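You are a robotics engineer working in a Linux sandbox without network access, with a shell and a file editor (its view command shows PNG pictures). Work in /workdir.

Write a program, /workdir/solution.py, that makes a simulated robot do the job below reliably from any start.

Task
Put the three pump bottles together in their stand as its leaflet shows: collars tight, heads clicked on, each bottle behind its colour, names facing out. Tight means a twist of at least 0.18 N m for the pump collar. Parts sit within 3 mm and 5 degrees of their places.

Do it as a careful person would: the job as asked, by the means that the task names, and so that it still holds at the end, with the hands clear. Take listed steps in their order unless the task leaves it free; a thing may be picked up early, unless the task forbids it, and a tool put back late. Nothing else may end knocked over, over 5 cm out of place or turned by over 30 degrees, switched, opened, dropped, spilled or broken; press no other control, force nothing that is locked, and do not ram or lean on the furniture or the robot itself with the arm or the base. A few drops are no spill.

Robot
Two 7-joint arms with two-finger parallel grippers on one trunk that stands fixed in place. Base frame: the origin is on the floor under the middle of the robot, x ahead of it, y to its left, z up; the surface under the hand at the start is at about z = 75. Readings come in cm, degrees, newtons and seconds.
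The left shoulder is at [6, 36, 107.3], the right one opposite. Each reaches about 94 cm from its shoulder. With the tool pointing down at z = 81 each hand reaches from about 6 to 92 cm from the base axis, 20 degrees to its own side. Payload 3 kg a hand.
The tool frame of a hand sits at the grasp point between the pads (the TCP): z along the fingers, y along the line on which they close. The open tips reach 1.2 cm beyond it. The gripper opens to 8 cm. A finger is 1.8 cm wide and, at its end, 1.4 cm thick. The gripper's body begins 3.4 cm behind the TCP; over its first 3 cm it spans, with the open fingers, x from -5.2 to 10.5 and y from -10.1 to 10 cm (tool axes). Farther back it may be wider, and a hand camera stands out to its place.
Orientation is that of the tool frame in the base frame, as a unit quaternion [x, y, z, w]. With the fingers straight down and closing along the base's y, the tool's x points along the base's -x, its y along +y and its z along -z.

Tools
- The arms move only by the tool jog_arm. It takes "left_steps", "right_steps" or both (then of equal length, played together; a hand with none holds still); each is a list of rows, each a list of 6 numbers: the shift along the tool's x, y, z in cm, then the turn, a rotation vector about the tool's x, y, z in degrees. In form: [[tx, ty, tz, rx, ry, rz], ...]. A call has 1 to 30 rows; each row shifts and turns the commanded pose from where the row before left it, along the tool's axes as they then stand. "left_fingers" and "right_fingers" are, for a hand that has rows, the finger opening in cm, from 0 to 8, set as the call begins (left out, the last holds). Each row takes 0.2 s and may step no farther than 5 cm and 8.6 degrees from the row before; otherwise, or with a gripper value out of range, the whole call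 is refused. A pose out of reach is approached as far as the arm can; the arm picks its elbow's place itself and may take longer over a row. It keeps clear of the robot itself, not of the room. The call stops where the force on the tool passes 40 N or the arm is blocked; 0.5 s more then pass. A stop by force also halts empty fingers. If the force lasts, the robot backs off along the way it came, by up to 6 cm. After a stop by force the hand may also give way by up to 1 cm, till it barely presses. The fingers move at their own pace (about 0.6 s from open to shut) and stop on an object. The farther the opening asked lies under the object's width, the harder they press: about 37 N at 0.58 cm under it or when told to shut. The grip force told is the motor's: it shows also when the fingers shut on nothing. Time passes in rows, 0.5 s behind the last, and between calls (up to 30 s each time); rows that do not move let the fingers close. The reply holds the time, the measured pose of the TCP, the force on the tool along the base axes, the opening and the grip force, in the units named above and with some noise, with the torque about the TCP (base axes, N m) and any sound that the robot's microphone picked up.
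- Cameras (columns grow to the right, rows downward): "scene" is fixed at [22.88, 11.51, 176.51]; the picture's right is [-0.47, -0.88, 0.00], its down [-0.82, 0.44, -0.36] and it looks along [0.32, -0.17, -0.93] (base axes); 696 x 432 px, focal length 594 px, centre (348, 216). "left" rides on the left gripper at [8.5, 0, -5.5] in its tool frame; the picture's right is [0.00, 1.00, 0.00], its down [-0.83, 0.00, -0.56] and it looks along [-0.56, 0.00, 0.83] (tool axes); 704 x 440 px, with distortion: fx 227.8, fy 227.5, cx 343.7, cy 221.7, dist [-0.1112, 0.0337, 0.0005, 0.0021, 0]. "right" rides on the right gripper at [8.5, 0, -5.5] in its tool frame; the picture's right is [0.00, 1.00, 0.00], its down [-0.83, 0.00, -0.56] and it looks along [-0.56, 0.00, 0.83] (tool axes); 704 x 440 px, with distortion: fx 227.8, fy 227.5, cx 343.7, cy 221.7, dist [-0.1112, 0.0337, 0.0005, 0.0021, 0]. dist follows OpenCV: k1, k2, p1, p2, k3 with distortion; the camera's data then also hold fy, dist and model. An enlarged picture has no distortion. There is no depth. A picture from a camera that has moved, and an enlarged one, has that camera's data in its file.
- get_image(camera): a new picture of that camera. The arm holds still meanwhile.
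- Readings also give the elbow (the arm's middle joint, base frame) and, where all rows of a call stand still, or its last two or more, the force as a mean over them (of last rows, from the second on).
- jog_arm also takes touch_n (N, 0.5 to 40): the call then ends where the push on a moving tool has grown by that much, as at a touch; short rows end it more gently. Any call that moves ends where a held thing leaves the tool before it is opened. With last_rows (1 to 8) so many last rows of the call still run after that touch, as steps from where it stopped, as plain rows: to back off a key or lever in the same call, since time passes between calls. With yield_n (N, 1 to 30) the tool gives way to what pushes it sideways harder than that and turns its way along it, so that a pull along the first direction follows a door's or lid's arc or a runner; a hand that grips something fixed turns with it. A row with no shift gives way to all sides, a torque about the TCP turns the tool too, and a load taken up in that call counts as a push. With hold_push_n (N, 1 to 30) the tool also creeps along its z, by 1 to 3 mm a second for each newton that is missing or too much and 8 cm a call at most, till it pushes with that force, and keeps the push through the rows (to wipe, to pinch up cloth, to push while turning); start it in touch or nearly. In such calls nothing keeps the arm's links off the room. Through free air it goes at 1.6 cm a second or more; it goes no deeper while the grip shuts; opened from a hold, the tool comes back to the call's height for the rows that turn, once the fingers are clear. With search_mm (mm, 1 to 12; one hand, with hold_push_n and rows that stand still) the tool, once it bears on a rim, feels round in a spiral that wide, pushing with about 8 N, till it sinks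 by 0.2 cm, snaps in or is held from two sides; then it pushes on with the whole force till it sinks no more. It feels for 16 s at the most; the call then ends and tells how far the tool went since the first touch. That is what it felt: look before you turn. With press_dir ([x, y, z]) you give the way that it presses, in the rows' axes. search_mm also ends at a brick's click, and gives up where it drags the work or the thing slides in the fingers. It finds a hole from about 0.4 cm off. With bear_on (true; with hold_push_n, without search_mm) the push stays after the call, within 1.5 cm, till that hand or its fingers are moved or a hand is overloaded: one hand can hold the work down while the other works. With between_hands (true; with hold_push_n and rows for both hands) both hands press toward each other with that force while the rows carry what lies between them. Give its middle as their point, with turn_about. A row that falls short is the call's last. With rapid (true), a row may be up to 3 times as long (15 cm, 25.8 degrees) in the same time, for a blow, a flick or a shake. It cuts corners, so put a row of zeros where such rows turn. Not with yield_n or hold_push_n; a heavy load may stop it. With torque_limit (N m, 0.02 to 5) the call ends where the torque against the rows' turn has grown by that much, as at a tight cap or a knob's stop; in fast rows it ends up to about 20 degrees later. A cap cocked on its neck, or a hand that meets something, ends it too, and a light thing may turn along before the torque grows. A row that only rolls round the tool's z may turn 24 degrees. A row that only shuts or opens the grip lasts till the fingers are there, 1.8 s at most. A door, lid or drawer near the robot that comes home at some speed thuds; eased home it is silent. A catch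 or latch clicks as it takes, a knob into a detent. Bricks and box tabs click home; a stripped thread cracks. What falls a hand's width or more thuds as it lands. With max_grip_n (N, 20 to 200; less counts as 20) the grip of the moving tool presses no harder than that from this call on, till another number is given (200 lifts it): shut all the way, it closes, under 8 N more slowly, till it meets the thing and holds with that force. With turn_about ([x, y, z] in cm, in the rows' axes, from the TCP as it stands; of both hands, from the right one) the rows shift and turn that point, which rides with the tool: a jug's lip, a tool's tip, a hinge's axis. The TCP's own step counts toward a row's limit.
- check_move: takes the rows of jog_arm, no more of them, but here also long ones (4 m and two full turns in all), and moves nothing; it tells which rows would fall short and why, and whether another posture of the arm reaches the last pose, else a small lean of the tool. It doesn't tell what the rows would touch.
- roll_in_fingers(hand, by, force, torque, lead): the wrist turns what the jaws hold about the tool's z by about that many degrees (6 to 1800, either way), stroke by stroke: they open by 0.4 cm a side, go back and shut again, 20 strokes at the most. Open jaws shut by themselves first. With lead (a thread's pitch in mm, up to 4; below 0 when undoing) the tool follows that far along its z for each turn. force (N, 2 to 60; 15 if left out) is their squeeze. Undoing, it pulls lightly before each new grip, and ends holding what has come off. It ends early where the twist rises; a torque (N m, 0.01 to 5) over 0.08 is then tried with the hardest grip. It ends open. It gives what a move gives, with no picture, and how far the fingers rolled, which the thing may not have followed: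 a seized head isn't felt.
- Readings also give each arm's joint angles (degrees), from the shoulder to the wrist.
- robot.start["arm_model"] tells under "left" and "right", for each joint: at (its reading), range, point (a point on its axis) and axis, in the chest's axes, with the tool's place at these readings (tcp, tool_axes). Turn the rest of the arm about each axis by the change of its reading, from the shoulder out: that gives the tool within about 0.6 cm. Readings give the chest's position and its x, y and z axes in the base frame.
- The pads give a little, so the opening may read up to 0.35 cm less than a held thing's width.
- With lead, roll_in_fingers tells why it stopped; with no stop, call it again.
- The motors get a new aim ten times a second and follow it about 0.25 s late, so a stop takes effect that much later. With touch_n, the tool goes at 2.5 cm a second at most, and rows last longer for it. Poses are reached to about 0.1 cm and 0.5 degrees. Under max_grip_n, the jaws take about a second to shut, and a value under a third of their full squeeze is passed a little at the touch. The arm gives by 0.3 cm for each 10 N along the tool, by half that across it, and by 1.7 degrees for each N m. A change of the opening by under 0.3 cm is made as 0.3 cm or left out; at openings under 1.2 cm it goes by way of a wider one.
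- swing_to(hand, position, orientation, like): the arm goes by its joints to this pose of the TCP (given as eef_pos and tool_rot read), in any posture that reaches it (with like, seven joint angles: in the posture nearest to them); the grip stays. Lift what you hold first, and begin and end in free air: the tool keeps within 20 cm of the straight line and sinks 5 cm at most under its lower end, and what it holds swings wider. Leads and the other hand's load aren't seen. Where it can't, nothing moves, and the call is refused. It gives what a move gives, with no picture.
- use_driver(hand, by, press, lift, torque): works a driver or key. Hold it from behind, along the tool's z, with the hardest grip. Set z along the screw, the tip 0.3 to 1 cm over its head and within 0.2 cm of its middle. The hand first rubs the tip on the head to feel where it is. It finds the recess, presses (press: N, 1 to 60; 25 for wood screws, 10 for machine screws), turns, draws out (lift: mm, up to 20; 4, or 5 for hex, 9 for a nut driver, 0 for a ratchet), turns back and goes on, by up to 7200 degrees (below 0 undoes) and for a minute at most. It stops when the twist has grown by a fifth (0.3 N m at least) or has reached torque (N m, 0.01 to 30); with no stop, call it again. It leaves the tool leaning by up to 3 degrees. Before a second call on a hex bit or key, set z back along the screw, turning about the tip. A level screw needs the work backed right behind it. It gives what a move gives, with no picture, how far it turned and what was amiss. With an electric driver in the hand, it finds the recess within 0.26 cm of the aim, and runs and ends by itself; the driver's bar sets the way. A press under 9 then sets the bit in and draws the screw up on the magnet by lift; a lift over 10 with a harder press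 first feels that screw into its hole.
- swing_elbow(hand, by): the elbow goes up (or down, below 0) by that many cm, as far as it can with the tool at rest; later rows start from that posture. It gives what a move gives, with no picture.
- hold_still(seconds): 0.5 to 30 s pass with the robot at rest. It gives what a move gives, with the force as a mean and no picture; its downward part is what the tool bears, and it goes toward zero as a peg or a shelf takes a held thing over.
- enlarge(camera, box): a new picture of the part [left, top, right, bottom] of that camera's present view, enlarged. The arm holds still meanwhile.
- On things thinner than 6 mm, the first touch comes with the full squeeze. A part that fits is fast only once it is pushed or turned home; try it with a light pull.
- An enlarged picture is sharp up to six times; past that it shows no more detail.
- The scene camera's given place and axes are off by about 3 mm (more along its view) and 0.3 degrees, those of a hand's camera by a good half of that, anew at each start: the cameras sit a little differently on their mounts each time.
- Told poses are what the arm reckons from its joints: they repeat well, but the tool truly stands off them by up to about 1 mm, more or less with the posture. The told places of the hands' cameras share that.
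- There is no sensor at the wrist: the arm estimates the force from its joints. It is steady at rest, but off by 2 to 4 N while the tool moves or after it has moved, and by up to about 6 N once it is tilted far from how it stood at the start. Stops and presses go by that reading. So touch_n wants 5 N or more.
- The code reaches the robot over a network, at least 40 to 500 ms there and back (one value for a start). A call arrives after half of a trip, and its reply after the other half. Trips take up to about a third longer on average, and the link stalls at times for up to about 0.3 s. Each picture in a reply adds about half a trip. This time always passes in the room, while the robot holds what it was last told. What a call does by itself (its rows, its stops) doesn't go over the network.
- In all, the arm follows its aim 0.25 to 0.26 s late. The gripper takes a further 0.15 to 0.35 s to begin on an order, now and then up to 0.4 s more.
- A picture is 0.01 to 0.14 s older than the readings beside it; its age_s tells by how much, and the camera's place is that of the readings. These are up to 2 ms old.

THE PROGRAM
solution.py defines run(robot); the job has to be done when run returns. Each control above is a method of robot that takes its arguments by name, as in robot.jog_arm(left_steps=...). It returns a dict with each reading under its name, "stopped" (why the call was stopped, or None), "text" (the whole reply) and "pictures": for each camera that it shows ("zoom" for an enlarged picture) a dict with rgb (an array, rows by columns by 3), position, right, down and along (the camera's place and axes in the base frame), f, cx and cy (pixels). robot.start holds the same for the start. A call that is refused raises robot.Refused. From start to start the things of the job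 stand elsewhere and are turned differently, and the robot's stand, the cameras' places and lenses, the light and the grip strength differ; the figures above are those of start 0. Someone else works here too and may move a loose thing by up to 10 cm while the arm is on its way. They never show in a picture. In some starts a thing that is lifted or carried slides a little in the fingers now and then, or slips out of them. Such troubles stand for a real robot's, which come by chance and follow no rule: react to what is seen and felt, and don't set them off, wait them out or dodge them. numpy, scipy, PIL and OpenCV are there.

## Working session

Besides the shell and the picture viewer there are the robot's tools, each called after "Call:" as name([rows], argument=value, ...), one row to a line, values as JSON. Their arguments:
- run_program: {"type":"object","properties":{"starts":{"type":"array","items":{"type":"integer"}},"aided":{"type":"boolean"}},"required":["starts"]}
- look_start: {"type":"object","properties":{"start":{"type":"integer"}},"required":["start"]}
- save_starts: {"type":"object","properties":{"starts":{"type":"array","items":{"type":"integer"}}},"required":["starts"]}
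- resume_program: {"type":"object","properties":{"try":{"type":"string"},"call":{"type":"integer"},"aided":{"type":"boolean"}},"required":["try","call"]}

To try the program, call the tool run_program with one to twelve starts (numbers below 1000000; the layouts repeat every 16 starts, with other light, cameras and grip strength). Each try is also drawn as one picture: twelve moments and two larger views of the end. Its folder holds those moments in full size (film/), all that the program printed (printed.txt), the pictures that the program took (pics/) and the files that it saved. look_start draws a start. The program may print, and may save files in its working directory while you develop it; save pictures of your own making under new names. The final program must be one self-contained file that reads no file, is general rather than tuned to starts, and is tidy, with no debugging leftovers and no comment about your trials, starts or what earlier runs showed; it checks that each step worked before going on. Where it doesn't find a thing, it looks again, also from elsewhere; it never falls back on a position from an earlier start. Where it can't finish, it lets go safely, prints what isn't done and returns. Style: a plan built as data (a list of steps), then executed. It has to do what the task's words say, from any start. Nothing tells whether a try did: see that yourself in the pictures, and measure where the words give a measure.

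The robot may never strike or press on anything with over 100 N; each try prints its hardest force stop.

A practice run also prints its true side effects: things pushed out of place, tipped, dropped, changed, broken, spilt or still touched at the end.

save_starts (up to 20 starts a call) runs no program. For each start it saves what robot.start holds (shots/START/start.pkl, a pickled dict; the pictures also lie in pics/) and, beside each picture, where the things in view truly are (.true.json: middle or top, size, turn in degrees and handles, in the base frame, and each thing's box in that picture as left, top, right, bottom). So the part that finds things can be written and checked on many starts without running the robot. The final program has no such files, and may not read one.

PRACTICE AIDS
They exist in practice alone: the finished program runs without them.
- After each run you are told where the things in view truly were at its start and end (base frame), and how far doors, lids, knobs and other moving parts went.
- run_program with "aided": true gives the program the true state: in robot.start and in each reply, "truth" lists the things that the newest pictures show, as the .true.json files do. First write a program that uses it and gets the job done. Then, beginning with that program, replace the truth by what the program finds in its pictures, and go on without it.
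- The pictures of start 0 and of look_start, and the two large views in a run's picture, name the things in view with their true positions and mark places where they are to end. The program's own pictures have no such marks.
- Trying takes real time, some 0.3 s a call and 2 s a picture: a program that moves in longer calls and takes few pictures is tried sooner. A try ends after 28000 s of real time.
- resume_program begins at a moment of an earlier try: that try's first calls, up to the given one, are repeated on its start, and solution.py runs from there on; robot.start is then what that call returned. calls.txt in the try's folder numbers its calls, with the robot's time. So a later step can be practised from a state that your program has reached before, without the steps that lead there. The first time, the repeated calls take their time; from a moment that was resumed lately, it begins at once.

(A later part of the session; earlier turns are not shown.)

```bash
cd /workdir; cat src/70_routes.py
```

```text
# ---------------------------------------------------------------- choosing grips and ways

def sweep(poses, spacing):
    """Poses along a path, about `spacing` cm apart at the hand's ends."""
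    yield poses[0]
    for a, b in zip(poses, poses[1:]):
        distance, angle = a.gap(b)
        count = math.ceil((distance + angle / 5) / spacing)
        yield from (a.toward(b, k / count) for k in range(1, count + 1))


def raised(pose, by):
    return pose.shifted(by * Z)


def at_level(pose, level):
    return raised(pose, level - pose.p[2])


def lowest(bodies):
    return min(pose(shape.points)[:, 2].min() for shape, pose in bodies)


class Router:
    """Finds clear ways for an arm with a given opening and load: up, across and down."""

    def __init__(self, arm, obstacles, opening, load=None, skyline=0.0):
        self.arm, self.obstacles, self.opening, self.load, self.skyline = arm, obstacles, opening, load, skyline

    def room(self, poses, enough, needed=0.0):
        for pose in sweep(poses, max(enough, 1.2)):
            enough = self.obstacles.clearance(self.arm.bodies(pose, self.opening, self.load), enough)
            if enough < needed:
                break
        return enough

    def crossing(self, start, goal):
        """Poses from start to goal that roll the wrist the way that it can go."""
        first, last = (self.arm.bearing(tool) + wrap(heading(tool) - self.arm.bearing(tool)) for tool in (start, goal))
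        unturned = start.turned(Z, -first), goal.turned(Z, -last)
        shares = np.linspace(0, 1, 2 + int(abs(last - first) / 70))
        return [unturned[0].toward(unturned[1], share).turned(Z, first + share * (last - first)) for share in shares]

    def way_up(self, pose):
        """The pose, and if something hangs over it, a pose beside it from which the hand can rise."""
        needed = min(self.room([pose], 0.9), 0.8) - 0.15
        for aside in (None, -X, -Y, Y, unit(-X - Y), unit(Y - X), X):
            way = [pose] if aside is None else [pose, pose.shifted(4 * aside)]
            if self.room(way + [raised(way[-1], 20)], 1.5, needed) >= needed:
                return way
        return [pose, pose]

    def route(self, start, goal):
        """Legs, each a list of poses, from start to goal; None if there is no way."""
        if self.arm.strain(goal) == math.inf or self.room([goal], 0.3) < 0.1:
            return None
        near = start.gap(goal)[0] < 9 and start.gap(goal)[1] < 20
        needed = min(self.room([start], 1.5), self.room([goal], 1.5)) - 0.1
        if near and self.room([start, goal], 1.5, needed) >= needed:
            return [[start, goal]]
        out, back = self.way_up(start), self.way_up(goal)
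        hanging = max(pose.p[2] - lowest(self.arm.bodies(pose, self.opening, self.load)) for pose in (start, goal))
        low = max(start.p[2], goal.p[2], 0 if near else self.skyline + hanging + 1.5)
        for level in np.arange(low, max(low, 112) + 1, 2.5):
            across = self.crossing(at_level(out[-1], level), at_level(back[-1], level))
            if self.room(across, 2.5, 1.8) >= 1.8:
                legs = [out, [out[-1], across[0]], across, [across[-1], back[-1]], back[::-1]]
                return [leg for leg in legs if len(leg) > 2 or max(leg[0].gap(leg[-1])) > 0.01]
        return None


@dataclass
class Grasp:
    """An arm's way to take a thing: `hold` is the thing's pose in the tool frame."""
    arm: Arm
    thing: Thing
    grip: Grip
    hold: Pose
    opening: float

    @property
    def tool(self):
        return self.thing.pose @ self.hold.inverse()

    @property
    def upright_tool(self):
        """The tool pose if the thing is taken to stand exactly upright."""
        upright, point = Pose(R=turn(Z, self.thing.pose.yaw)), self.hold.inverse().p
        return Pose(self.thing.pose(point) - upright(point), upright.R) @ self.hold.inverse()

    @property
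    def hover(self):
        """The tool pose with the fingertips just over the thing."""
        return raised(self.tool, self.thing.points[:, 2].max() + 1.5 - lowest([(fingers_at(1.0), self.tool)]))


@dataclass
class Transfer:
    """A grasp, and the likeness of the goal (as a spin) and the height over it at which the thing is let go."""
    grasp: Grasp
    goal: Pose
    spin: Pose
    height: float = 0.0
    rim: float = 0.0

    def tool(self, goal, height, hold=None):
        return raised(goal @ self.spin, height) @ (hold or self.grasp.hold).inverse()


class Planner:
    def __init__(self, bench, arms):
        self.bench, self.arms = bench, arms

    def obstacles(self, arm, but=(), extra=()):
        idle = [body for other in self.arms if other is not arm for body in other.bodies(other.rest, 8.0)]
        return Obstacles(self.bench.furniture() + self.bench.bodies(but) + idle + list(extra))

    def router(self, arm, opening, load=None, but=()):
        tops = [thing.points[:, 2].max() for thing in self.bench.loose() if thing.pose and thing not in but]
        return Router(arm, self.obstacles(arm, but), opening, load, max(tops, default=0))

    @staticmethod
    def ranked(arm, grip, poses):
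        """The reachable ones of some poses of a thing, as (cost, pose), easiest first."""
        costs = [(arm.strain(pose @ grip.tool) + 6 * abs((pose.R @ grip.tool.R)[2, 1]), pose) for pose in poses]
        return sorted((pair for pair in costs if pair[0] < 6), key=lambda pair: pair[0])

    def grasps(self, arm, thing, grip, extra=()):
        """The clear ways to take a thing with a grip, best first; `extra` are bodies yet to come."""
        obstacles = self.obstacles(arm, extra=extra)
        others = Obstacles(self.bench.fixtures() + self.bench.bodies([thing]) + list(extra))
        found = []
        for cost, pose in self.ranked(arm, grip, thing.kind.likenesses(thing.pose)):
            if len(found) > 1 and cost > sorted(pair[0] for pair in found)[1]:
                break
            for slack in (1.6, 1.0):
                grasp = Grasp(arm, thing, grip, (pose @ grip.tool).inverse() @ thing.pose, min(grip.width + slack, 8.0))
                way = [grasp.tool, grasp.hover]
                if Router(arm, obstacles, grasp.opening).room(way, 0.3, 0.08) >= 0.08:
                    found.append((cost + 1.6 - slack + 3 * (1 - Router(arm, others, grasp.opening).room(way, 1.0)), grasp))
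                    break
        return [grasp for _, grasp in sorted(found, key=lambda pair: pair[0])]

    def handiness(self, thing, extra=()):
        """The cost of the simplest grip that can take a thing."""
        grips = sorted(thing.kind.grips, key=lambda grip: grip.cost)
        return next((grip.cost for grip, arm in product(grips, self.arms) if self.grasps(arm, thing, grip, extra)), 9.0)

    def releases(self, arm, thing, grip, goal, rim, fall):
        """The clear ways to let a thing go at a goal, best first, as (pose of the thing, height)."""
        router = Router(arm, self.obstacles(arm, [thing]), min(grip.width + 1.0, 8.0))
        for _, pose in self.ranked(arm, grip, thing.kind.likenesses(goal)):
            tool = pose @ grip.tool
            height = next((h for h in np.arange(0, fall + 0.01, 0.1) if router.room([raised(tool, h)], 0.3) >= 0.12), None)
            if height is not None and router.room([raised(tool, height), raised(tool, rim + 3)], 0.3, 0.1) >= 0.1:
                yield pose, height

    def transfers(self, thing, goal, rim=0.0, fall=0.0, dearest=3.0, extra=()):
        """The ways to bring a thing to a goal in one grip, best first."""
        options = []
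        for arm, grip in product(self.arms, thing.kind.grips):
            if grip.cost < dearest and (picks := self.ranked(arm, grip, thing.kind.likenesses(thing.pose))):
                if puts := self.ranked(arm, grip, thing.kind.likenesses(goal)):
                    options.append((grip.cost + picks[0][0] + puts[0][0], arm, grip))
        for _, arm, grip in sorted(options, key=lambda option: option[0]):
            if grasps := self.grasps(arm, thing, grip, extra)[:2]:
                for (pose, height), grasp in product(islice(self.releases(arm, thing, grip, goal, rim, fall), 2), grasps):
                    yield Transfer(grasp, goal, goal.inverse() @ pose @ grip.tool @ grasp.hold, height, rim)

    def for_step(self, thing, step, extra=()):
        return self.transfers(thing, self.bench.seat(step), step.rim, max(step.fall, step.stop), extra=extra)

    def lifted(self, arm, tool, load, but=()):
        """The tool pose at which a load that was just taken has come free."""
        obstacles = self.obstacles(arm, but)
        rise = next((h for h in np.arange(2.5, 16, 1.5) if obstacles.clearance([(load[0], raised(tool, h) @ load[1])], 1) > 0.6), 2.5)
        return raised(tool, rise)

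    def path(self, transfer):
        """The tool poses of a whole transfer; None if there is no clear way."""
        grasp, arm, thing = transfer.grasp, transfer.grasp.arm, transfer.grasp.thing
        load = thing.kind.shape, grasp.hold
        lifted = self.lifted(arm, grasp.tool, load, [thing])
        there = self.router(arm, grasp.opening).route(arm.aim, grasp.hover)
        back = there and self.router(arm, grasp.grip.width, load, [thing]).route(lifted, transfer.tool(transfer.goal, transfer.rim + 3))
        if not back:
            return None
        there, back = ([pose for leg in legs for pose in leg[1:]] for legs in (there, back))
        return [*there, grasp.tool, lifted, *back, transfer.tool(transfer.goal, transfer.height)]

    def free_spots(self, thing, R, extra=()):
        """Poses at which a thing can be set down on the board with room around it, best first."""
        shape, board = thing.kind.shape, self.bench.board
        others = Obstacles(self.bench.fixtures() + self.bench.bodies([thing]) + list(extra))
        spots = []
        for x, y in product(np.arange(-13.5, 12, 2.5), np.arange(-35, 36, 2.5)):
            pose = board @ Pose((x, y, 0)) @ resting(shape, R)
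            if np.all(np.abs(board.inverse()(pose(shape.points))[:, :2]) < (15.5, 39.5)):
                if (room := others.clearance([(shape, pose)], 5)) > 1.2:
                    spots.append((np.linalg.norm(pose.p[:2] - (48, 0)) / 8 - room, pose))
        chosen = []
        for _, pose in sorted(spots, key=lambda pair: pair[0]):
            if all(pose.gap(other)[0] > 4.5 for other in chosen):
                chosen.append(pose)
        return chosen

    def stagings(self, thing, step, extra=()):
        """Transfers to free spots from which a thing can go to its seat, then any that lay it on its side."""
        kind = thing.kind
        lying = [turn(Z, yaw) @ R for R in kind.rests if abs(R[2, 2]) < 0.2 for yaw in (180, 90, 270, 0)]
        for R in [np.eye(3)] if kind.stands else lying:
            for spot in self.free_spots(thing, R, extra)[:8 if kind.stands else 3]:
                was, thing.pose = thing.pose, spot
                useful = next(self.for_step(thing, step, extra), None)
                thing.pose = was
                if useful:
                    yield from islice(self.transfers(thing, spot, fall=0.5, dearest=9), 6)
        for R in lying:
            for spot in self.free_spots(thing, R, extra)[:2]:
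                yield from islice(self.transfers(thing, spot, fall=0.5, dearest=9), 4)
```

```bash
cd /workdir; cat src/80_job.py
```

```text
# ---------------------------------------------------------------- doing the job

# Where each hand takes its wide pictures, as x, y (to its own side), yaw and tilt over the board.
SURVEYS = (((4.5, 5, 0, 15), (-5, 13, 0, 20), (4.5, 27, 0, 15), (-5, 37, 0, 20)),
           ((-3, 3, 0, 25), (9, 14, 50, 20), (9, 36, -70, 20), (-6, 46, 50, 20)))
# Sideways offsets for fresh tries at a seat.
NUDGES = ((0, 0, 0), (0, 0, 0), (0.12, 0, 0), (-0.12, 0, 0), (0, 0.12, 0), (0, -0.12, 0))
TOUCH = 6.0
TRIES = 6


def margin(points, by):
    return np.vstack([points + by * way for way in (X, -X, Y, -Y)])


def over(tool, points):
    """A tool pose raised until the fingertips are above some points."""
    return raised(tool, max(points[:, 2].max() + 1.5 - lowest([(fingers_at(1.0), tool)]), 1.5))


def sunk_in(spring, chamber, view):
    """Whether a view from above shows the dark spring deep in the chamber, with the pale wall bare over it."""
    away = unit((chamber.top - view.camera.p) * (1, 1, 0))
    arc = np.array([turn(Z, angle) @ away for angle in range(-50, 51, 10)])
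    coil, wall = (np.median(view.sample(view.tints, points)[:, 0]) for points in (spring.top + 0.4 * arc, chamber.top + 0.82 * arc - 0.4 * Z))
    trace("sunk", float(wall), float(coil))
    return wall - coil > 0.7


class Job:
    def __init__(self, robot):
        self.robot = robot
        self.arms = [Arm(robot, side) for side in ("left", "right")]
        self.bench = Bench()
        self.planner = Planner(self.bench, self.arms)
        self.transfers = {}             # how each step's part was brought
        self.fast, self.done = set(), set()
        self.way_back = None            # how the held thing can be put down where it came from

    # ---- getting about

    def make_way(self, arm):
        for other in self.arms:
            if other is not arm and other.aim.gap(other.rest)[0] > 1:
                self.follow(other, other.rest)

    def travel(self, arm, goal, opening=None):
        self.make_way(arm)
        self.follow(arm, goal, opening)

    def follow(self, arm, goal, opening=None):
        router = self.planner.router(arm, opening or arm.opening, arm.load)
        legs = router.route(arm.aim, goal)
        if legs is None:
            raise Trouble(f"there is no clear way for the {arm.side} arm")
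        trace("route", arm.side, [leg[-1].p.round(1).tolist() for leg in legs], round(heading(goal)))
        for leg in legs:
            pace = np.clip(2 * router.room(leg, 2.3), 1.2, 3.0 if arm.held else 4.5)
            arm.go(*leg[1:], pace=pace, fingers=opening if leg is legs[-1] else None)

    def choose(self, transfers):
        """The first of some transfers that has a clear path which its arm can follow."""
        for transfer in islice(transfers, 30):
            if path := self.planner.path(transfer):
                self.make_way(transfer.grasp.arm)
                if transfer.grasp.arm.can_follow(path):
                    return transfer
        return None

    # ---- looking

    def get_ready(self):
        """Calibrate the cameras and find the board."""
        for arm in self.arms:
            arm.go(at_level(arm.aim, max(arm.aim.p[2], 112)), fingers=8.0)
        for x, y in ((48, 22), (58, 20), (42, 28)):
            views = []
            for arm in self.arms:
                arm.go(hand_at((x, y * arm.sign, 112), tilt=15))
                arm.calibrated = arm.calibrated or arm.calibrate()
                views.append(arm.enlarge((40, 0, 664, 390)))
            self.bench.board, quality = find_board(views)
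            trace("board", self.bench.board, quality)
            if quality > 0.7 and all(arm.calibrated for arm in self.arms):
                return
        if quality < 0.5:
            raise Trouble("the board with the parts was not found")

    def survey(self, thorough=False):
        """Look over the whole table, and from more sides if a thing is still missing."""
        views = []
        for spots in SURVEYS:
            for arm in sorted(self.arms, key=lambda arm: -arm.aim.gap(arm.rest)[0]):
                for x, y, yaw, tilt in spots:
                    pose = self.bench.board @ hand_at((x, y * arm.sign, 28), yaw * arm.sign, tilt)
                    while arm.strain(pose) == math.inf and pose.p[0] > 35:
                        pose = pose.shifted(-X)
                    if self.planner.router(arm, 8.0).route(arm.aim, pose):
                        self.travel(arm, pose, 8.0)
                        views.append(arm.enlarge((88, 0, 600, 320)))
            if spots is SURVEYS[-1] or not thorough:
                self.bench.update(views)
                if all(thing.pose for thing in self.bench.things):
                    return

    def inspect(self, arm, hover, points, opening=None):
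        """Two close pictures: from a step aside, as nearly over the points as may be, and from the hover pose."""
        router = self.planner.router(arm, opening or arm.opening, arm.load)
        back, across = unit(hover.R[:, 0] * (-1, -1, 0)), unit(hover.R[:, 1] * (1, 1, 0))
        asides = [hover.shifted(by + rise * Z) for by in (6 * back, 3.5 * back, 5 * across, -5 * across, -4 * back) for rise in (1.5, 4)]
        aside = next((pose for pose in asides if arm.strain(pose) < math.inf and router.room([pose], 1.5) > 1.0
                      and router.room([hover, pose], 0.5) > 0.15), raised(hover, 2))
        views = []
        for pose in (aside, hover):
            self.travel(arm, pose, opening)
            arm.go(pose)
            carried = [arm.pose(arm.hold(arm.held.kind.shape.points))] if arm.held and pose is hover else []
            views.append(arm.look_at(np.vstack([points, *carried])).behind(arm.bodies(arm.pose, arm.opening, arm.load)[4:]))
        return views

    def relocate(self, thing, views, reach=0.5, level=0.25, lean=4.0):
        """Fit a thing anew in close pictures. Tells whether they bear it out."""
        kind = thing.kind
        views = [view.behind(self.bench.bodies([thing]) + self.bench.fixtures()) for view in views]
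        spin = 0 if kind.round else 3
        pose = locate(kind.shape, [thing.pose], views, (reach, reach, level), (0.3, 0.3, 0.3, lean, lean, spin))
        if pose.lean < 5:
            pose = refine(kind.shape, Pose(pose.p, turn(Z, pose.yaw)), views, (0.2, 0.2, 0.2, 0.7, 0.7, spin), reaches=(5, 3, 2.5))
        quality = support(kind.shape, pose, views[-1:]), support(kind.shape, pose, views)
        trace("relocated", kind.name, pose, "moved", pose.p - thing.pose.p, np.array(quality), compare(kind, pose))
        sketch(views, [(kind.shape, pose)], kind.name)
        if min(quality) > 0.5:
            self.bench.move(thing, pose)
        return min(quality) > 0.5

    def refit_hold(self, arm, view):
        """Measure how the held thing sits in the fingers; it may have slid or swung."""
        shape, views = arm.held.kind.shape, [arm.own(view)]
        pads = Pose((0, 0, 0.6))
        spread = (0.08, 0.04, 0.08, 1.0, 2.5, 0.0 if arm.held.kind.round else 2.5)
        kept = refine(shape, arm.hold, views, spread, frame=pads)
        swung = [arm.hold.turned(Y, angle, pads.p) for angle in np.arange(-15, 16, 3 if shape.radius < 4 else 1.5)]
        slid = locate(shape, swung, views, (0.5, 0, 1.0), (0.2, 0.04, 0.2, 1.5, 1.5, spread[5]))
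        qualities = [support(shape, hold, views) for hold in (kept, slid)]
        hold = slid if qualities[0] < 0.6 and qualities[1] > qualities[0] + 0.15 else kept
        trace("hold", arm.held.kind.name, "kept", kept.p - arm.hold.p, arm.hold.gap(kept)[1], "slid", slid.p - arm.hold.p, arm.hold.gap(slid)[1], np.array(qualities), compare(arm.held.kind, arm.pose @ hold))
        sketch(views, [(shape, hold)], "held " + arm.held.kind.name)
        if max(qualities) < 0.45:
            raise Trouble(f"the {arm.held.kind.name} does not sit in the fingers as it should")
        arm.hold = hold

    # ---- taking and letting go

    def take(self, grasp):
        """Find a thing exactly, and close the fingers on it."""
        arm, thing = grasp.arm, grasp.thing
        views = self.inspect(arm, grasp.hover, margin(thing.points, 1.0), grasp.opening)
        if not self.relocate(thing, views, reach=0.8):
            self.miss(thing, f"the {thing.kind.name} is not where it was")
        if self.planner.router(arm, grasp.opening).room([grasp.tool, grasp.hover], 0.3) < -0.1:
            raise Trouble(f"there is no room to take the {thing.kind.name}")
        tool = grasp.tool if thing.pose.lean > 5 else grasp.upright_tool
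        arm.go(at_level(tool, grasp.hover.p[2]), pace=1.5)
        if arm.go(tool, pace=0.5, touch=TOUCH) and arm.pose.p[2] > tool.p[2] + 0.25:
            raise Trouble(f"the fingers met something over the {thing.kind.name}")
        arm.settle(tool)
        arm.set_fingers(0.0)
        trace("gripped", thing.kind.name, arm.opening, arm.force)
        if not grasp.grip.fits(arm.opening):
            self.miss(thing, f"the fingers did not get the {thing.kind.name}")

    def miss(self, thing, why):
        if thing in self.bench.loose():
            self.bench.lose(thing)
        raise Trouble(why)

    def lift(self, grasp):
        arm, thing = grasp.arm, grasp.thing
        lifted = self.planner.lifted(arm, arm.aim, (thing.kind.shape, grasp.hold), [thing])
        self.way_back = Transfer(grasp, thing.pose, Pose(), rim=lifted.p[2] - arm.aim.p[2] - 2.5)
        arm.held, arm.hold, thing.pose = thing, grasp.hold, None
        arm.go(lifted, pace=1.0)

    def open(self, arm):
        """Open the fingers a little; what they held is taken to stay where it is."""
        if arm.held:
            arm.held.pose, arm.held = arm.pose @ arm.hold, None
        arm.set_fingers(min(arm.opening + 1.1, 8.0))

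    def set_down(self, transfer):
        """Lower the held thing onto a transfer's goal and let it go."""
        arm, thing, spot = transfer.grasp.arm, transfer.grasp.thing, transfer.goal
        self.travel(arm, transfer.tool(spot, transfer.rim + 3, arm.hold))
        with suppress(Trouble):
            self.refit_hold(arm, arm.look_at(margin(arm.pose(arm.hold(thing.kind.shape.points)), 1.0)))
        arm.settle(transfer.tool(spot, transfer.rim + transfer.height + 1, arm.hold), arm.hold.p)
        arm.go(transfer.tool(spot, transfer.height - 0.15, arm.hold), pace=0.3, touch=TOUCH)
        self.open(arm)
        thing.pose = tidied(thing.kind, at_level(thing.pose, spot.p[2]))
        arm.go(over(arm.aim, thing.points), pace=0.8)

    def stage(self, thing, step, extra=()):
        """Set a thing down where it is better placed for its step."""
        transfer = self.choose(self.planner.stagings(thing, step, extra))
        if transfer is None:
            self.miss(thing, f"neither hand can take the {thing.kind.name}")
        trace("stage", thing.kind.name, thing.pose, "to", transfer.goal, transfer.grasp.arm.side, transfer.grasp.grip.cost)
        self.take(transfer.grasp)
        self.lift(transfer.grasp)
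        self.set_down(transfer)

    def clear_way(self, step):
        """Move aside the loose parts that would be shut in before their turn comes."""
        bench = self.bench
        for thing in bench.loose():
            own = [other for other in PLAN if other.kind is thing.kind and other not in bench.placed][-1]
            coming = [(other.kind.shape, bench.seat(other)) for other in PLAN[:PLAN.index(own)]
                      if other not in bench.placed and other.kind is not thing.kind]
            if thing.pose and coming and Obstacles(coming).clearance([thing.body], 12) < 12:
                if self.planner.handiness(thing, coming) > self.planner.handiness(thing) + 1.1:
                    self.stage(thing, own, coming)

    # ---- putting a part in its place

    def seat_points(self, step):
        """What a close picture of a step's seat should hold."""
        rim = raised(self.bench.seat(step), step.rim)
        return margin(rim.p[None], 2.5) if step.hosts else margin(rim(step.kind.shape.points * (1, 1, 0)), 2.0)

    def find_hosts(self, step, views):
        for host in self.bench.hosts(step):
            if not self.relocate(host, views, lean=0.3 if host is self.bench.stand else 2.0):
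                self.done -= {other for other, thing in self.bench.placed.items() if thing is host}
                raise Trouble(f"the {host.kind.name} is not where it was")

    def insert(self, transfer, step):
        """Lower the held part into its seat, looking and aiming anew whenever it meets a rim."""
        arm, bench = transfer.grasp.arm, self.bench
        hosts, end = bench.hosts(step), max(step.stop, transfer.height)
        for nudge in NUDGES:
            views = self.inspect(arm, transfer.tool(bench.seat(step, hosts[0]), step.rim + 3, arm.hold), self.seat_points(step))
            self.refit_hold(arm, views[-1])
            self.find_hosts(step, views)
            first, last = (bench.seat(step, host).shifted(nudge) for host in (hosts[0], hosts[-1]))
            arm.go(transfer.tool(first, step.rim + 1.5, arm.hold), pace=1.0)
            arm.settle(transfer.tool(first, step.rim + 0.3, arm.hold), arm.hold.p)
            inside = max(step.rim - 0.6, end)
            way = [(first, inside), (last, max(inside - 0.8, end)), (last, end - (0.0 if transfer.height or step.stop > 0.8 else 0.15))]
            arm.go(*(transfer.tool(seat, height, arm.hold) for seat, height in way), pace=0.4, touch=TOUCH)
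            height = arm.pose(arm.hold.p)[2] - last.p[2]
            trace("inserted", step.kind.name, "height", height, "end", end, arm.force, compare(step.kind, arm.pose @ arm.hold))
            if height < end + 0.3:
                bench.placed[step] = arm.held
                arm.held.pose, arm.held = arm.pose @ arm.hold, None
                return
            arm.go(at_level(arm.aim, transfer.tool(first, step.rim + 3, arm.hold).p[2]), pace=0.8)
        raise Trouble(f"the {step.kind.name} would not go in")

    def bring(self, step):
        """Take a part for a step, by way of a free spot if need be, and lower it into its seat."""
        for _ in range(4):
            things = sorted((thing for thing in self.bench.loose(step.kind) if thing.pose), key=lambda thing: -thing.pose.p[1])
            if not things:
                raise Trouble(f"no {step.kind.name} was found")
            for thing in things:
                if transfer := self.choose(self.planner.for_step(thing, step)):
                    trace("transfer", thing.kind.name, thing.pose, transfer.grasp.arm.side, "cost", transfer.grasp.grip.cost, "open", transfer.grasp.opening, "height", transfer.height)
                    self.take(transfer.grasp)
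                    self.transfers[step] = transfer
                    self.lift(transfer.grasp)
                    return self.insert(transfer, step)
            self.stage(things[0], step)
        raise Trouble(f"the {step.kind.name} could not be brought to its place")

    def tighten(self, arm, step):
        """Screw the collar down, measure the twist that it bears, and turn the bottle back square."""
        seat = self.bench.seat(step, self.bench.hosts(step)[-1])
        home = hand_at(seat(COLLAR_KIND.grips[0].tool.p), heading(arm.aim))
        self.open(arm)
        for turns in range(6):
            arm.settle(raised(home, max(step.stop - 0.2 * turns, 0)))
            stop = arm.read(self.robot.roll_in_fingers(hand=arm.side, by=240, force=25, torque=0.28, lead=3))
            arm.aim = arm.pose
            trace("rolled", stop, arm.pose.p, heading(arm.pose), arm.text[-120:].replace("\n", " | "), compare(step.kind, seat))
            if stop:
                break
        for _ in range(3):
            arm.settle(home)
            slack = arm.torque[2]
            arm.set_fingers(0.0)
            for _ in range(20):
                pose = arm.aim.turned(Z, -2)
                arm.go(pose, pose, pose)
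                if arm.torque[2] - slack > 0.33:
                    break
            loaded = arm.torque[2]
            self.open(arm)
            trace("twist", _, slack, loaded, arm.torque[2], compare(step.kind, seat))
            if loaded - arm.torque[2] > 0.22:
                self.fast.add(step)
                arm.settle(home)
                arm.set_fingers(0.0)
                arm.go(arm.aim.turned(Z, 4.5), pace=0.5)
                return
        raise Trouble("the collar does not get tight")

    def click_on(self, arm, step):
        """Press the head straight down until it snaps onto the stem."""
        start, weight = arm.pose, arm.force[2]
        for _ in range(22):
            pose = arm.aim.shifted(0.5 * (start.p - arm.pose.p) * (1, 1, 0) - 0.12 * Z)
            arm.go(pose, pose, pose)
            trace("press", arm.pose.p, arm.force, "snap" in arm.text)
            if "snap" in arm.text or arm.force[2] - weight > 31:
                self.fast.add(step)
                break
        arm.aim = raised(arm.pose, -0.03 * (arm.force[2] - weight))
        arm.go(raised(arm.pose, -0.1), pace=0.2)

    def vantage(self, step):
        """An arm and a tool pose from which to look at a placed part: from right above, if there is room."""
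        thing, grasp = self.bench.placed[step], self.transfers[step].grasp
        points = np.vstack([thing.points, self.bench.hosts(step)[-1].points])
        above = over(hand_at(thing.top), points)
        for arm in sorted(self.arms, key=lambda arm: arm is not grasp.arm):
            if arm.strain(above.shifted(3.5 * X + 1.5 * Z)) < math.inf and self.planner.router(arm, arm.opening).room([above], 1) > 0.5:
                return arm, above
        return grasp.arm, over(grasp.tool, points)

    def check(self, step):
        """Look at a placed part. Tells how far it is off its seat: in cm, in lean and in turn."""
        bench, thing, transfer = self.bench, self.bench.placed[step], self.transfers[step]
        arm, host = transfer.grasp.arm, bench.hosts(step)[-1]
        thing.pose = bench.seat(step, host) @ transfer.spin
        if arm.aim.gap(transfer.grasp.tool)[0] < 5:
            arm.go(over(arm.aim, np.vstack([thing.points, host.points])), pace=0.8)
        arm, hover = self.vantage(step)
        views = self.inspect(arm, hover, np.vstack([self.seat_points(step), thing.top]))
        if step.finish == "tighten":
            views.insert(0, arm.look_at(np.vstack([bench.stand.points, host.points])))
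            self.relocate(bench.stand, views[:1], level=0, lean=0.3)
        self.relocate(host, views, lean=0.3 if host is bench.stand else 2.0)
        thing.pose = bench.seat(step, host) @ transfer.spin
        if not (sunk_in(thing, host, views[0]) if step.kind is SPRING_KIND else self.relocate(thing, views, level=max(min(step.rim, 1.5), 0.7))):
            bench.lose(thing)
            self.fast.discard(step)
            raise Trouble(f"the {step.kind.name} is not seen in its place")
        off = bench.seat(step, host).inverse() @ thing.pose
        turned = bench.stand.pose.inverse() @ (host if step.finish == "tighten" else thing).pose
        spin = 0.0 if step.kind.round and not step.finish else wrap(turned.yaw, 90 if step.finish == "tighten" else step.kind.period)
        trace("CHECK", str(step), off, "spin", spin)
        return float(np.linalg.norm(off.p)), off.lean, spin

    def do(self, step):
        """Carry out a step and see that it worked; a part that is fast but turned is set square."""
        if step not in self.bench.placed:
            self.clear_way(step)
            self.bring(step)
            arm = self.transfers[step].grasp.arm
            if step.finish:
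                FINISHES[step.finish](self, arm, step)
            self.open(arm)
        for _ in range(4):
            distance, lean, spin = self.check(step)
            seated = distance < 0.45 and lean < 4.5 and (not step.finish or step in self.fast)
            if seated and abs(spin) < 3.5:
                return
            if not step.finish:
                del self.bench.placed[step]
                raise Trouble(f"the {step.kind.name} does not sit in its place")
            grasp = self.transfers[step].grasp
            self.take(grasp)
            if seated:
                grasp.arm.go(grasp.arm.aim.turned(Z, -spin, grasp.thing.pose.p), pace=0.5)
            else:
                FINISHES[step.finish](self, grasp.arm, step)
            self.open(grasp.arm)
        raise Trouble(f"the {step.kind.name} does not sit in its place")

    # ---- when things go wrong

    def let_go(self):
        """Put back what is still held, and open the fingers."""
        for arm in self.arms:
            if arm.held and self.way_back.grasp.grip.fits(arm.opening):
                with suppress(Trouble):
                    self.set_down(self.way_back)
            if arm.held or arm.gripping:
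                arm.held = None
                self.open(arm)

    def recover(self, step, thorough):
        """Free the hands and look over the table; a part that slipped out over its seat is looked for there first."""
        self.let_go()
        transfer = self.transfers.get(step)
        if transfer and not transfer.grasp.thing.pose and step not in self.bench.placed:
            if np.linalg.norm((transfer.grasp.arm.pose(transfer.grasp.hold.p) - self.bench.seat(step).p)[:2]) < 1.5:
                self.bench.placed[step] = transfer.grasp.thing
                with suppress(Trouble):
                    self.check(step)
        self.survey(thorough)

    def work(self, plan):
        """Do the steps in their order, trying each anew after trouble."""
        troubles, unsure = dict.fromkeys(plan, 0), True
        while step := next((step for step in plan if step not in self.done), None):
            try:
                trace("STEP", str(step))
                if unsure:
                    self.recover(step, thorough=troubles[step] > 1)
                if not self.bench.stand.pose:
                    raise Trouble("the stand was not found")
                self.do(step)
                self.done.add(step)
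                unsure = False
            except Trouble as trouble:
                print(f"{step}: {trouble}")
                trace("TROUBLE", str(step), trouble)
                troubles[step], unsure = troubles[step] + 1, True
                if troubles[step] == TRIES:
                    return

    def retire(self):
        self.let_go()
        for arm in sorted(self.arms, key=lambda arm: -arm.aim.gap(arm.rest)[0]):
            with suppress(Trouble):
                self.follow(arm, arm.rest)


FINISHES = {"tighten": Job.tighten, "click on": Job.click_on}


def run(robot):
    job = Job(robot)
    try:
        job.get_ready()
        job.work(PLAN)
        job.retire()
    except Trouble as trouble:
        print(trouble)
    left = [str(step) for step in PLAN if step not in job.done]
    print("Not done: " + ", ".join(left) if left else "All steps are done.")
```

```bash
cd /workdir; cat src/50_search.py; cat dev/rec.py; cat dev/tools.py; cat lg.sh build.sh; cat dev/calls.py dev/slides.py; ls runs | tail -20
```

```text
# ---------------------------------------------------------------- finding things

def grid(xs, ys, z=0.0):
    return np.stack(np.broadcast_arrays(xs[:, None], ys[None, :], z), axis=-1).astype(float)


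def find_board(views):
    """The pose of the pale board on the darker table, and how well the pictures bear it out."""
    rim, ways = along(ring(16, 40, 0, 0), 3.0)
    inward = np.cross(Z, ways)
    places = grid(np.arange(30.0, 85), np.arange(-30.0, 30), TABLE_LEVEL + BOARD_THICKNESS).reshape(-1, 1, 3)
    paleness = {view: np.where(view.mask(view.screens), np.nan, cv2.GaussianBlur(view.tints @ (0.5, 1, 0), (0, 0), 2)) for view in views}
    guesses = []
    for R in tipped(Z, *range(-12, 13, 2)):
        steps = [view.sample(pale, places + (rim + inward) @ R.T) - view.sample(pale, places + (rim - inward) @ R.T)
                 for view, pale in paleness.items()]
        scores = np.nansum(np.tanh(np.array(steps) / 0.2), axis=(0, 2))
        guesses += [(scores[k], Pose(places[k, 0], R)) for k in np.argsort(-scores)[:12]]
    fits = [refine(BOARD, pose, views, (1, 1, 0.5, 0, 0, 2), reaches=(10, 8, 5, 3, 2.5))
            for _, pose in sorted(guesses, key=lambda guess: -guess[0])[:8]]
    return max(((pose, support(BOARD, pose, views)) for pose in fits), key=lambda fit: fit[1])


def floor_under(points, bodies):
    """The highest level of the bodies at each point's place."""
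    levels = np.full(len(points), -np.inf)
    for shape, pose in bodies:
        local = pose.inverse()(points)
        over = np.flatnonzero(np.all((local[:, :2] > shape.low[:2]) & (local[:, :2] < shape.high[:2]), axis=1))
        for z in np.unique([solid.points[:, 2].max() for solid in shape.solids] + [hole.points[:, 2].min() for hole in shape.holes]):
            local[:, 2] = z - 0.01
            inside = over[shape.outside(local[over]) < 0]
            levels[inside] = np.maximum(levels[inside], pose.p[2] + z)
    return levels


def resting(shape, R):
    """The shape's pose when it stands so on level zero, with its middle over the origin."""
    return Pose(-(R @ shape.middle) * (1, 1, 0) - (shape.points @ R.T)[:, 2].min() * Z, R)


class Search:
    """Finds things in a set of pictures: first where their colour fills space, then by their edges."""
    CELL = 0.3

    def __init__(self, views, board):
        self.board, self.views, self.shares = board, [], {}
        wood = board(grid(np.arange(-15.0, 15), np.arange(-39.0, 39)).reshape(-1, 3))
        means, spreads = np.float32(list(PAINTS.values())).transpose(1, 0, 2)
        for view in views:
            tints = view.sample(view.tints, wood[view.shows(wood)])
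            if len(tints) > 50:
                tints = tints[np.abs(tints[:, 1] - np.percentile(tints[:, 1], 35)) < 0.15]
                off = (view.tints[::2, ::2, None] - np.median(tints, axis=0) - means) / spreads
                odds = (1 + (off ** 2).sum(axis=-1) / 6) ** -4.5 / spreads.prod(axis=1)
                self.shares[view] = odds / odds.sum(axis=-1, keepdims=True)
                self.views.append(view)
        self.cells = board(grid(np.arange(-21, 21, self.CELL), np.arange(-62, 62, self.CELL)))

    def painted(self, kind, stand, known):
        """For each view, how likely each pixel is of a kind's colours; NaN where that says nothing."""
        maps = {}
        for view in self.views:
            share, ungrey = (cv2.warpAffine(self.shares[view] @ np.float32([paint in paints for paint in PAINTS]), 2.0 * np.eye(2, 3),
                                            tuple(map(int, view.size)), borderMode=cv2.BORDER_REPLICATE)
                             for paints in (kind.paints, set(kind.paints) - {"grey"}))
            blind = cv2.dilate(view.mask(view.screens + known), np.ones((3, 3))) | 1 - view.mask([(AIR, self.board)])
            maps[view] = np.where(blind, np.float32("nan"), np.where(cv2.dilate(view.mask(stand), np.ones((3, 3))), ungrey, share))
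        return maps

    @staticmethod
    def fullness(maps, points):
        """How surely the colour fills each point, by all the views that show it."""
        votes = np.log(0.1 + 0.9 * np.array([view.sample(share, points) for view, share in maps.items()]))
        return np.exp((np.nansum(votes, axis=0) - 0.5) / (np.isfinite(votes).sum(axis=0) + 0.25))

    def sections(self, shape, pose):
        """Three levels through a shape, each with a pattern that rewards its inside and punishes its border."""
        span = self.CELL * np.arange(-(cells := math.ceil((shape.radius + 1) / self.CELL)), cells + 1)
        levels = np.linspace(0, pose(shape.points)[:, 2].max(), 14)[1:-1]
        outside = np.array([shape.filled.outside(pose.inverse()(grid(span, span, z)).reshape(-1, 3)) for z in levels])
        outside = outside.reshape(len(levels), len(span), len(span))
        volume = np.cumsum((outside < 0.05).sum(axis=(1, 2)))
        for k in np.searchsorted(volume, volume[-1] * np.array([0.12, 0.5, 0.88])):
            inside, border = outside[k] < 0.05, (outside[k] > 0.3) & (outside[k] < 1.0)
            yield levels[k], np.float32(inside / inside.sum() - 0.8 * border / border.sum())

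    def guesses(self, kind, maps, floor, count):
        """The likeliest poses of a kind for each way that it can lie, as (score, pose)."""
        found = []
        for R in kind.rests:
            rest = resting(kind.shape, R)
            layers = [(np.float32(self.fullness(maps, floor + level * Z)), pattern) for level, pattern in self.sections(kind.shape, rest)]
            middle = (len(layers[0][1]) - 1) / 2
            yaws = np.arange(0, kind.period if R[2, 2] > 0.99 else 360, 5 if kind.shape.radius > 8 else 15)
            scores = np.array([sum(cv2.filter2D(full, -1, cv2.warpAffine(pattern, cv2.getRotationMatrix2D((middle, middle), float(yaw), 1), pattern.shape))
                                   for full, pattern in layers) / 3 for yaw in yaws])
            best = scores.max(axis=0)
            for _ in range(count):
                i, j = np.unravel_index(best.argmax(), best.shape)
                found.append((best[i, j], Pose(floor[i, j], self.board.R @ turn(Z, yaws[scores[:, i, j].argmax()])) @ rest))
                best[np.linalg.norm((floor - floor[i, j])[..., :2], axis=-1) < 0.5 + kind.shape.radius / 2] = -1
        return sorted(found, key=lambda guess: -guess[0])

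    def best_views(self, shape, pose, known):
        points = pose(shape.skin[::len(shape.skin) // 30 + 1])
        views = [view.behind(known) for view in self.views]
        return sorted(views, key=lambda view: -view.shows(points).mean() * view.scale(pose(shape.middle)))[:4]

    def rating(self, kind, pose, maps, known):
        """From 0 to 1, how well the colours and the edges bear out a thing of a kind at a pose."""
        inside, around = [], []
        for view, share in maps.items():
            mask = view.mask([(kind.shape, pose)])
            inside.append(share[mask > 0])
            around.append(share[cv2.dilate(mask, np.ones((11, 11))) > cv2.dilate(mask, np.ones((3, 3)))])
        inside, around = (np.nansum(part) / (np.isfinite(part).sum() + 20) for part in map(np.concatenate, (inside, around)))
        return max(inside - around, 0) * support(kind.shape, pose, self.best_views(kind.shape, pose, known))

    def confirm(self, kind, pose, stand, known):
        """Fit a thing anew where it is believed to be, as (rating, pose)."""
        return self.polish(kind, pose, self.painted(kind, stand, known), known, 0.5)

    def polish(self, kind, pose, maps, known, reach):
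        views = self.best_views(kind.shape, pose, known)
        pose = locate(kind.shape, [pose], views, (reach, reach, 0), (0.5, 0.5, 0.5, 8, 8, 0 if kind.round else 10))
        return self.rating(kind, pose, maps, known) * (1 if pose.lean < 10 else 0.9), pose

    def find(self, kind, count, stand, known, refuted=()):
        """Up to `count` separate things of a kind, on the table, board or stand, as (rating, pose).

        Poses that a closer look has refuted come last.
        """
        maps, floor = self.painted(kind, stand, known), self.cells.copy()
        levels = floor_under(floor.reshape(-1, 3), [(SLAB, self.board)] + stand)
        floor[..., 2] = levels.reshape(floor.shape[:2]).clip(self.board.p[2] - BOARD_THICKNESS)
        guesses = self.guesses(kind, maps, floor, count + 2 + len(refuted))
        guesses = [pose for score, pose in guesses[:6 + 4 * (count + len(refuted))] if score > 0.4 * guesses[0][0]]
        guesses += [pose.turned(Z, 180, pose(kind.shape.middle)) for pose in guesses if kind.period == 360 or pose.lean > 70]
        rated, found = [self.polish(kind, pose, maps, known, min(0.3 * kind.shape.radius, 1.8)) for pose in guesses], []

        def doubt(pose):
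            return sum(np.linalg.norm(pose.p - other.p) < 0.8 and angle_between(pose.R[:, 2], other.R[:, 2]) < 15 for other in refuted)

        for rating, pose in sorted(rated, key=lambda guess: -guess[0] * 0.5 ** doubt(guess[1])):
            if all(np.linalg.norm((pose(kind.shape.middle) - other(kind.shape.middle))[:2]) > min(kind.shape.radius, 2) for _, other in found):
                found.append((rating, pose))
        trace("found", kind.name, [(round(q, 2), p.p.round(1).tolist(), round(p.lean)) for q, p in found[:count + 1]])
        return found[:count]


# ---- development harness (not part of the final program)
import pickle as _pickle, sys as _sys, time as _time, traceback as _tb
class _Rec:
    def __init__(s,robot):
        s._r=robot; s.start=robot.start; s.Refused=robot.Refused; s._f=open('replies.pkl','wb'); s.n=0; s.truth=robot.start.get('truth'); s._dump('start',{},robot.start)
    def _dump(s,name,kw,r):
        q=dict(r); q['pictures']={k:{a:b for a,b in v.items() if a!='rgb'} for k,v in r.get('pictures',{}).items()}
        _pickle.dump((name,kw,q),s._f); s._f.flush()
    def __getattr__(s,name):
        def call(**kw):
            r=getattr(s._r,name)(**kw); s.n+=1; s._dump(name,kw,r); _STATE['n']=s.n; _STATE['t']=r.get('time_s',_STATE['t'])
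            if r.get('truth') is not None: _STATE['truth']=r['truth']
            if name=='enlarge': _STATE['pic']+=1
            return r
        return call
_STATE=dict(n=0,t=0,truth=[],pic=0)
_LOG=None
def trace(*a):
    global _LOG
    if _LOG is None: _LOG=open('log.txt','w',buffering=1)
    np.set_printoptions(precision=2,suppress=True,linewidth=200,legacy='1.25')
    print(f"[{_STATE['n']} p{_STATE['pic']} {_STATE['t']:.0f}s]",*[f'{x:.2f}' if isinstance(x,float) else (f'<{x.p} yaw {x.yaw:.1f} lean {x.lean:.1f}>' if isinstance(x,Pose) else x) for x in a],file=_LOG)
_run=run
def run(robot):
    t=_time.process_time()
    try: _run(_Rec(robot))
    except Exception:
        trace(_tb.format_exc()); raise
    trace('cpu',_time.process_time()-t)
_NAMES={'amber bottle':'refill bottle','cream bottle':'refill bottle','blue bottle':'refill bottle','drip tray':'drip tray','name strip':'name strip'}
def compare(kind,pose):
    c=pose(kind.shape.middle); tt=[t for t in _STATE['truth'] or [] if t['name']==_NAMES.get(kind.name,'pump '+kind.name)]
    if not tt: return ''
    t=min(tt,key=lambda t:np.linalg.norm(c-t['centre'])); e=c-t['centre']
    return f"[vs truth {e.round(2)} yaw {t['yaw']+90:.0f} tilt {t['tilt']}]" if np.linalg.norm(e)<3 else ''
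def sketch(views,items,label):
    ims=[]
    for v in views[-2:]:
        im=np.clip(v.rgb[...,::-1]*min(2.5,130/v.rgb.mean()),0,255).astype(np.uint8).copy()
        for shape,pose in items:
            e=edges_of(shape,pose,v,9)
            for p,o in zip(e.pixels,e.outline): cv2.circle(im,tuple((p*16).round().astype(int)),22,(0,0,255) if o else (0,255,0),-1,cv2.LINE_AA,4)
        ims.append(cv2.resize(im,(704,440)))
    _STATE['k']=_STATE.get('k',0)+1
    cv2.imwrite(f"k{_STATE['k']:03d}_p{_STATE['pic']}_{label.replace(' ','_')}.jpg",np.hstack(ims),[1,80])
_view_init=View.__init__
def _vi(s,picture,camera,screens=()):
    _view_init(s,picture,camera,screens); s.index=picture.get('index',_STATE['pic'])
View.__init__=_vi
def _shape_id(sh):
    for k,v in globals().items():
        if v is sh and k.isupper(): return k
    for k,v in enumerate(FIXTURES):
        if v is sh: return f'FIXTURES[{k}]'
    return f'fingers_at({2*sh.solids[0].points[:,1].min():.1f})'
def _P(p): return None if p is None else (p.p.copy(),p.R.copy())
def _B(bs): return [(_shape_id(s),_P(p)) for s,p in bs]
def _V(vs): return [dict(index=v.index,camera=_P(v.camera),screens=_B(v.screens)) for v in vs]
_CASES=[]
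def _case(**k):
    if not _CASES: _CASES.append(open('cases.pkl','wb'))
    k['truth']=_STATE['truth']; k['n']=_STATE['n']; _pickle.dump(k,_CASES[0]); _CASES[0].flush()
_relocate=Job.relocate
def _rl(s,thing,views,**kw):
    _case(what='relocate',kind=thing.kind.name,pose=_P(thing.pose),views=_V(views),others=_B(s.bench.bodies([thing])+s.bench.fixtures()),kw=kw,caller=_sys._getframe(1).f_code.co_name)
    return _relocate(s,thing,views,**kw)
Job.relocate=_rl
_refit=Job.refit_hold
def _rf(s,arm,view):
    _case(what='hold',kind=arm.held.kind.name,hold=_P(arm.hold),nominal=_P(s.way_back.grasp.hold),tool=_P(arm.pose),mount=_P(arm.mount),views=_V([view]),opening=arm.opening)
    return _refit(s,arm,view)
Job.refit_hold=_rf
import json,glob,os,sys
import numpy as np, cv2
np.set_printoptions(precision=3, suppress=True, linewidth=170)
def load_src(upto=99):
    g={'__name__':'sol'}
    import types; m=types.ModuleType('sol'); sys.modules['sol']=m
    src=''.join(open(f).read() for f in sorted(glob.glob('/workdir/src/*.py')) if int(os.path.basename(f)[:2])<=upto)
    open('/tmp/sol_cat.py','w').write(src)
    m.trace=m.sketch=m.compare=lambda *a:None
    exec(compile(src,'/tmp/sol_cat.py','exec'),m.__dict__); return m
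def pic(path):
    d=json.load(open(path[:-4]+'.json')); d['rgb']=cv2.imread(path)[...,::-1].copy(); return d
def draw(S,view,items,gain=1.0,up=1):
    im=np.clip(view.rgb[...,::-1]*gain,0,255).astype(np.uint8).copy()
    if up!=1: im=cv2.resize(im,None,fx=up,fy=up,interpolation=cv2.INTER_CUBIC)
    for shape,pose in items:
        e=S.edges_of(shape,pose,view)
        for p,o in zip(e.pixels,e.outline):
            cv2.circle(im,tuple((((p+.5)*up-.5)*16).round().astype(int)),14,(0,0,255) if o else (0,255,0),-1,cv2.LINE_AA,4)
    return im
def sheet(ims,out,cols=2,scale=1):
    h=max(i.shape[0] for i in ims);w=max(i.shape[1] for i in ims);rows=-(-len(ims)//cols)
    s=np.zeros((h*rows,w*cols,3),np.uint8)
    for k,i in enumerate(ims): s[k//cols*h:k//cols*h+i.shape[0],k%cols*w:k%cols*w+i.shape[1]]=i
    if scale!=1: s=cv2.resize(s,None,fx=scale,fy=scale,interpolation=cv2.INTER_AREA)
    cv2.imwrite(out,s)
import pickle
def replies(run):
    out=[];f=open(f'/workdir/runs/{run}/replies.pkl','rb'); zs=iter(sorted(glob.glob(f'/workdir/runs/{run}/pics/*_zoom.png'),key=lambda p:int(os.path.basename(p).split('_')[0])))
    while True:
        try: name,kw,r=pickle.load(f)
        except (EOFError,pickle.UnpicklingError): break
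        if name=='enlarge': r['pictures']['zoom']['path']=next(zs,None)
        out.append((name,kw,r))
    return out
def loaded(r):
    z=dict(r['pictures']['zoom']); z['rgb']=cv2.imread(z['path'])[...,::-1].copy(); return z
#!/bin/bash
# lg.sh run [pattern]: the trace without routes and settles
grep -v -E '\] (route|settled|press) ' runs/$1/log.txt | grep -E "${2:-.}" | sed -e 's/stopped in row/row/; s/the force on the tool changed by as much as was asked; the c/TOUCH/' | cut -c1-${W:-210}
#!/bin/bash
# dev build by default; "final" strips the trace lines
cd /workdir
if [ "$1" = final ]; then cat src/*.py | grep -v -E '^\s*(trace|sketch)\(' > solution.py; else cat src/*.py dev/rec.py $1 > solution.py; fi
python3 -c "import ast;ast.parse(open('solution.py').read())" && wc -l solution.py
import sys,pickle,numpy as np
from scipy.spatial.transform import Rotation as Rot
np.set_printoptions(precision=2,suppress=True,linewidth=220)
run,a,b=sys.argv[1],int(sys.argv[2]),int(sys.argv[3]); names=sys.argv[4:]
h=open(f'/workdir/runs/{run}/replies.pkl','rb'); n=-1; last={}; lp={}
while n<b:
    name,kw,r=pickle.load(h); n+=1
    ch=[]
    for k,t in enumerate(r.get('truth') or []):
        if not any(x in t['name'] for x in names): continue
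        key=(t['name'],tuple(t['centre']),t['yaw'],t['tilt'])
        old=last.get('all',[])
        if n>=a and not any(o[0]==key[0] and np.linalg.norm(np.subtract(o[1],key[1]))<0.15 and abs(o[2]-key[2])<2 and abs(o[3]-key[3])<2 for o in old): ch.append(f"{t['name'].split()[-1]} {t['centre']} y{t['yaw']:.0f} t{t['tilt']:.0f}")
    if r.get('truth'): last['all']=[(t['name'],tuple(t['centre']),t['yaw'],t['tilt']) for t in r['truth']]
    if n<a or 'left_eef_pos' not in r: continue
    s=kw.get('hand') or ('left' if 'left_steps' in kw else 'right')
    R=Rot.from_quat(r[s+'_tool_rot']).as_matrix()
    print(n,f"{r['time_s']:.0f}s",name[:4],s[0],len(kw.get(s+'_steps',[])),'T' if kw.get('touch_n') else ' ',np.array(r[s+'_eef_pos']),'ax',R[:2,2],'F',np.array(r[s+'_wrist_force']),'w',r[s+'_grip_width'],'STOP' if r['stopped'] else '',r['text'][r['text'].index('heard'):][:30] if 'heard' in r['text'] else '',' | '.join(ch))
import sys,pickle,numpy as np
from scipy.spatial.transform import Rotation as Rot
np.set_printoptions(precision=2,suppress=True,linewidth=200)
for run in sys.argv[1:]:
    print('==',run); h=open(f'/workdir/runs/{run}/replies.pkl','rb'); n=-1; last={}
    while True:
        try: name,kw,r=pickle.load(h)
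        except Exception: break
        n+=1
        if 'left_eef_pos' not in r or not r.get('truth'): continue
        for s in ('left','right'):
            if r[s+'_finger_force']<15: last.pop(s,None); continue
            p=np.array(r[s+'_eef_pos']); R=Rot.from_quat(r[s+'_tool_rot']).as_matrix()
            c=[(t,R.T@(np.array(t['centre'])-p)) for t in r['truth']]
            t,l=min(c,key=lambda q:np.hypot(q[1][0],q[1][1])+0.1*abs(q[1][2]))
            if np.hypot(l[0],l[1])>1.5: continue
            yaw=(t['yaw']-np.degrees(np.arctan2(-R[1,0],-R[0,0]))+180)%360-180
            cur=(t['name'],l,yaw,t['tilt'])
            if s in last and last[s][0]==cur[0]:
                d=l-last[s][1]; dy=(yaw-last[s][2]+180)%360-180; dt=t['tilt']-last[s][3]
                if np.linalg.norm(d)>0.2 or abs(dy)>3.5 or abs(dt)>3.5: print(n,name,s,t['name'],'d',d,'dyaw %.0f dtilt %.0f'%(dy,dt),'w',r[s+'_grip_width'],'rows',len(kw.get(s+'_steps',[])),'touch' if kw.get('touch_n') else '',(r['stopped'] or '')[:40],p)
            last[s]=cur
018_start16
018_start17
018_start19
018_start21
018_start22
018_start23
018_start25
018_start26
018_start28
018_start29
018_start30
018_start31
019_start32
019_start34
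020_start32
020_start34
021_start32
021_start33
021_start34
021_start36
```

```bash
cd /workdir; python3 dev/slides.py $(ls runs | grep -E '^0(19|20|21)') 2>&1 | cut -c1-200; ls runs | wc -l; ls runs | cut -c1-3 | sort | uniq -c | tr '\n' ' '; for r in runs/021*; do tail -1 $r/log.txt; stat -c '%w %y' $r/log.txt; done
```

```text
== 019_start32
Traceback (most recent call last):
  File "/workdir/dev/slides.py", line 5, in <module>
    print('==',run); h=open(f'/workdir/runs/{run}/replies.pkl','rb'); n=-1; last={}
                       ~~~~^^^^^^^^^^^^^^^^^^^^^^^^^^^^^^^^^^^^^^^^^
FileNotFoundError: [Errno 2] No such file or directory: '/workdir/runs/019_start32/replies.pkl'
36
      1 002       1 003       1 004       1 005       1 006       1 007       1 008       1 009       1 010       1 011       1 012       1 013       1 014       1 015       1 016       1 017      12 018       2 019       2 020       4 021 [865 p192 1065s] cpu 107.16
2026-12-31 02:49:13.080278298 +0000 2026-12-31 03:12:20.900336834 +0000
[265 p81 415s] cpu 47.19
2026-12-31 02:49:13.480278315 +0000 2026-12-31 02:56:47.311576876 +0000
[902 p183 1247s] cpu 102.24
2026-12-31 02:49:13.564278318 +0000 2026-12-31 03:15:33.932344975 +0000
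[473 p114 668s] cpu 53.67
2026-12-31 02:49:13.996278336 +0000 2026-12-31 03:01:07.123487828 +0000
```

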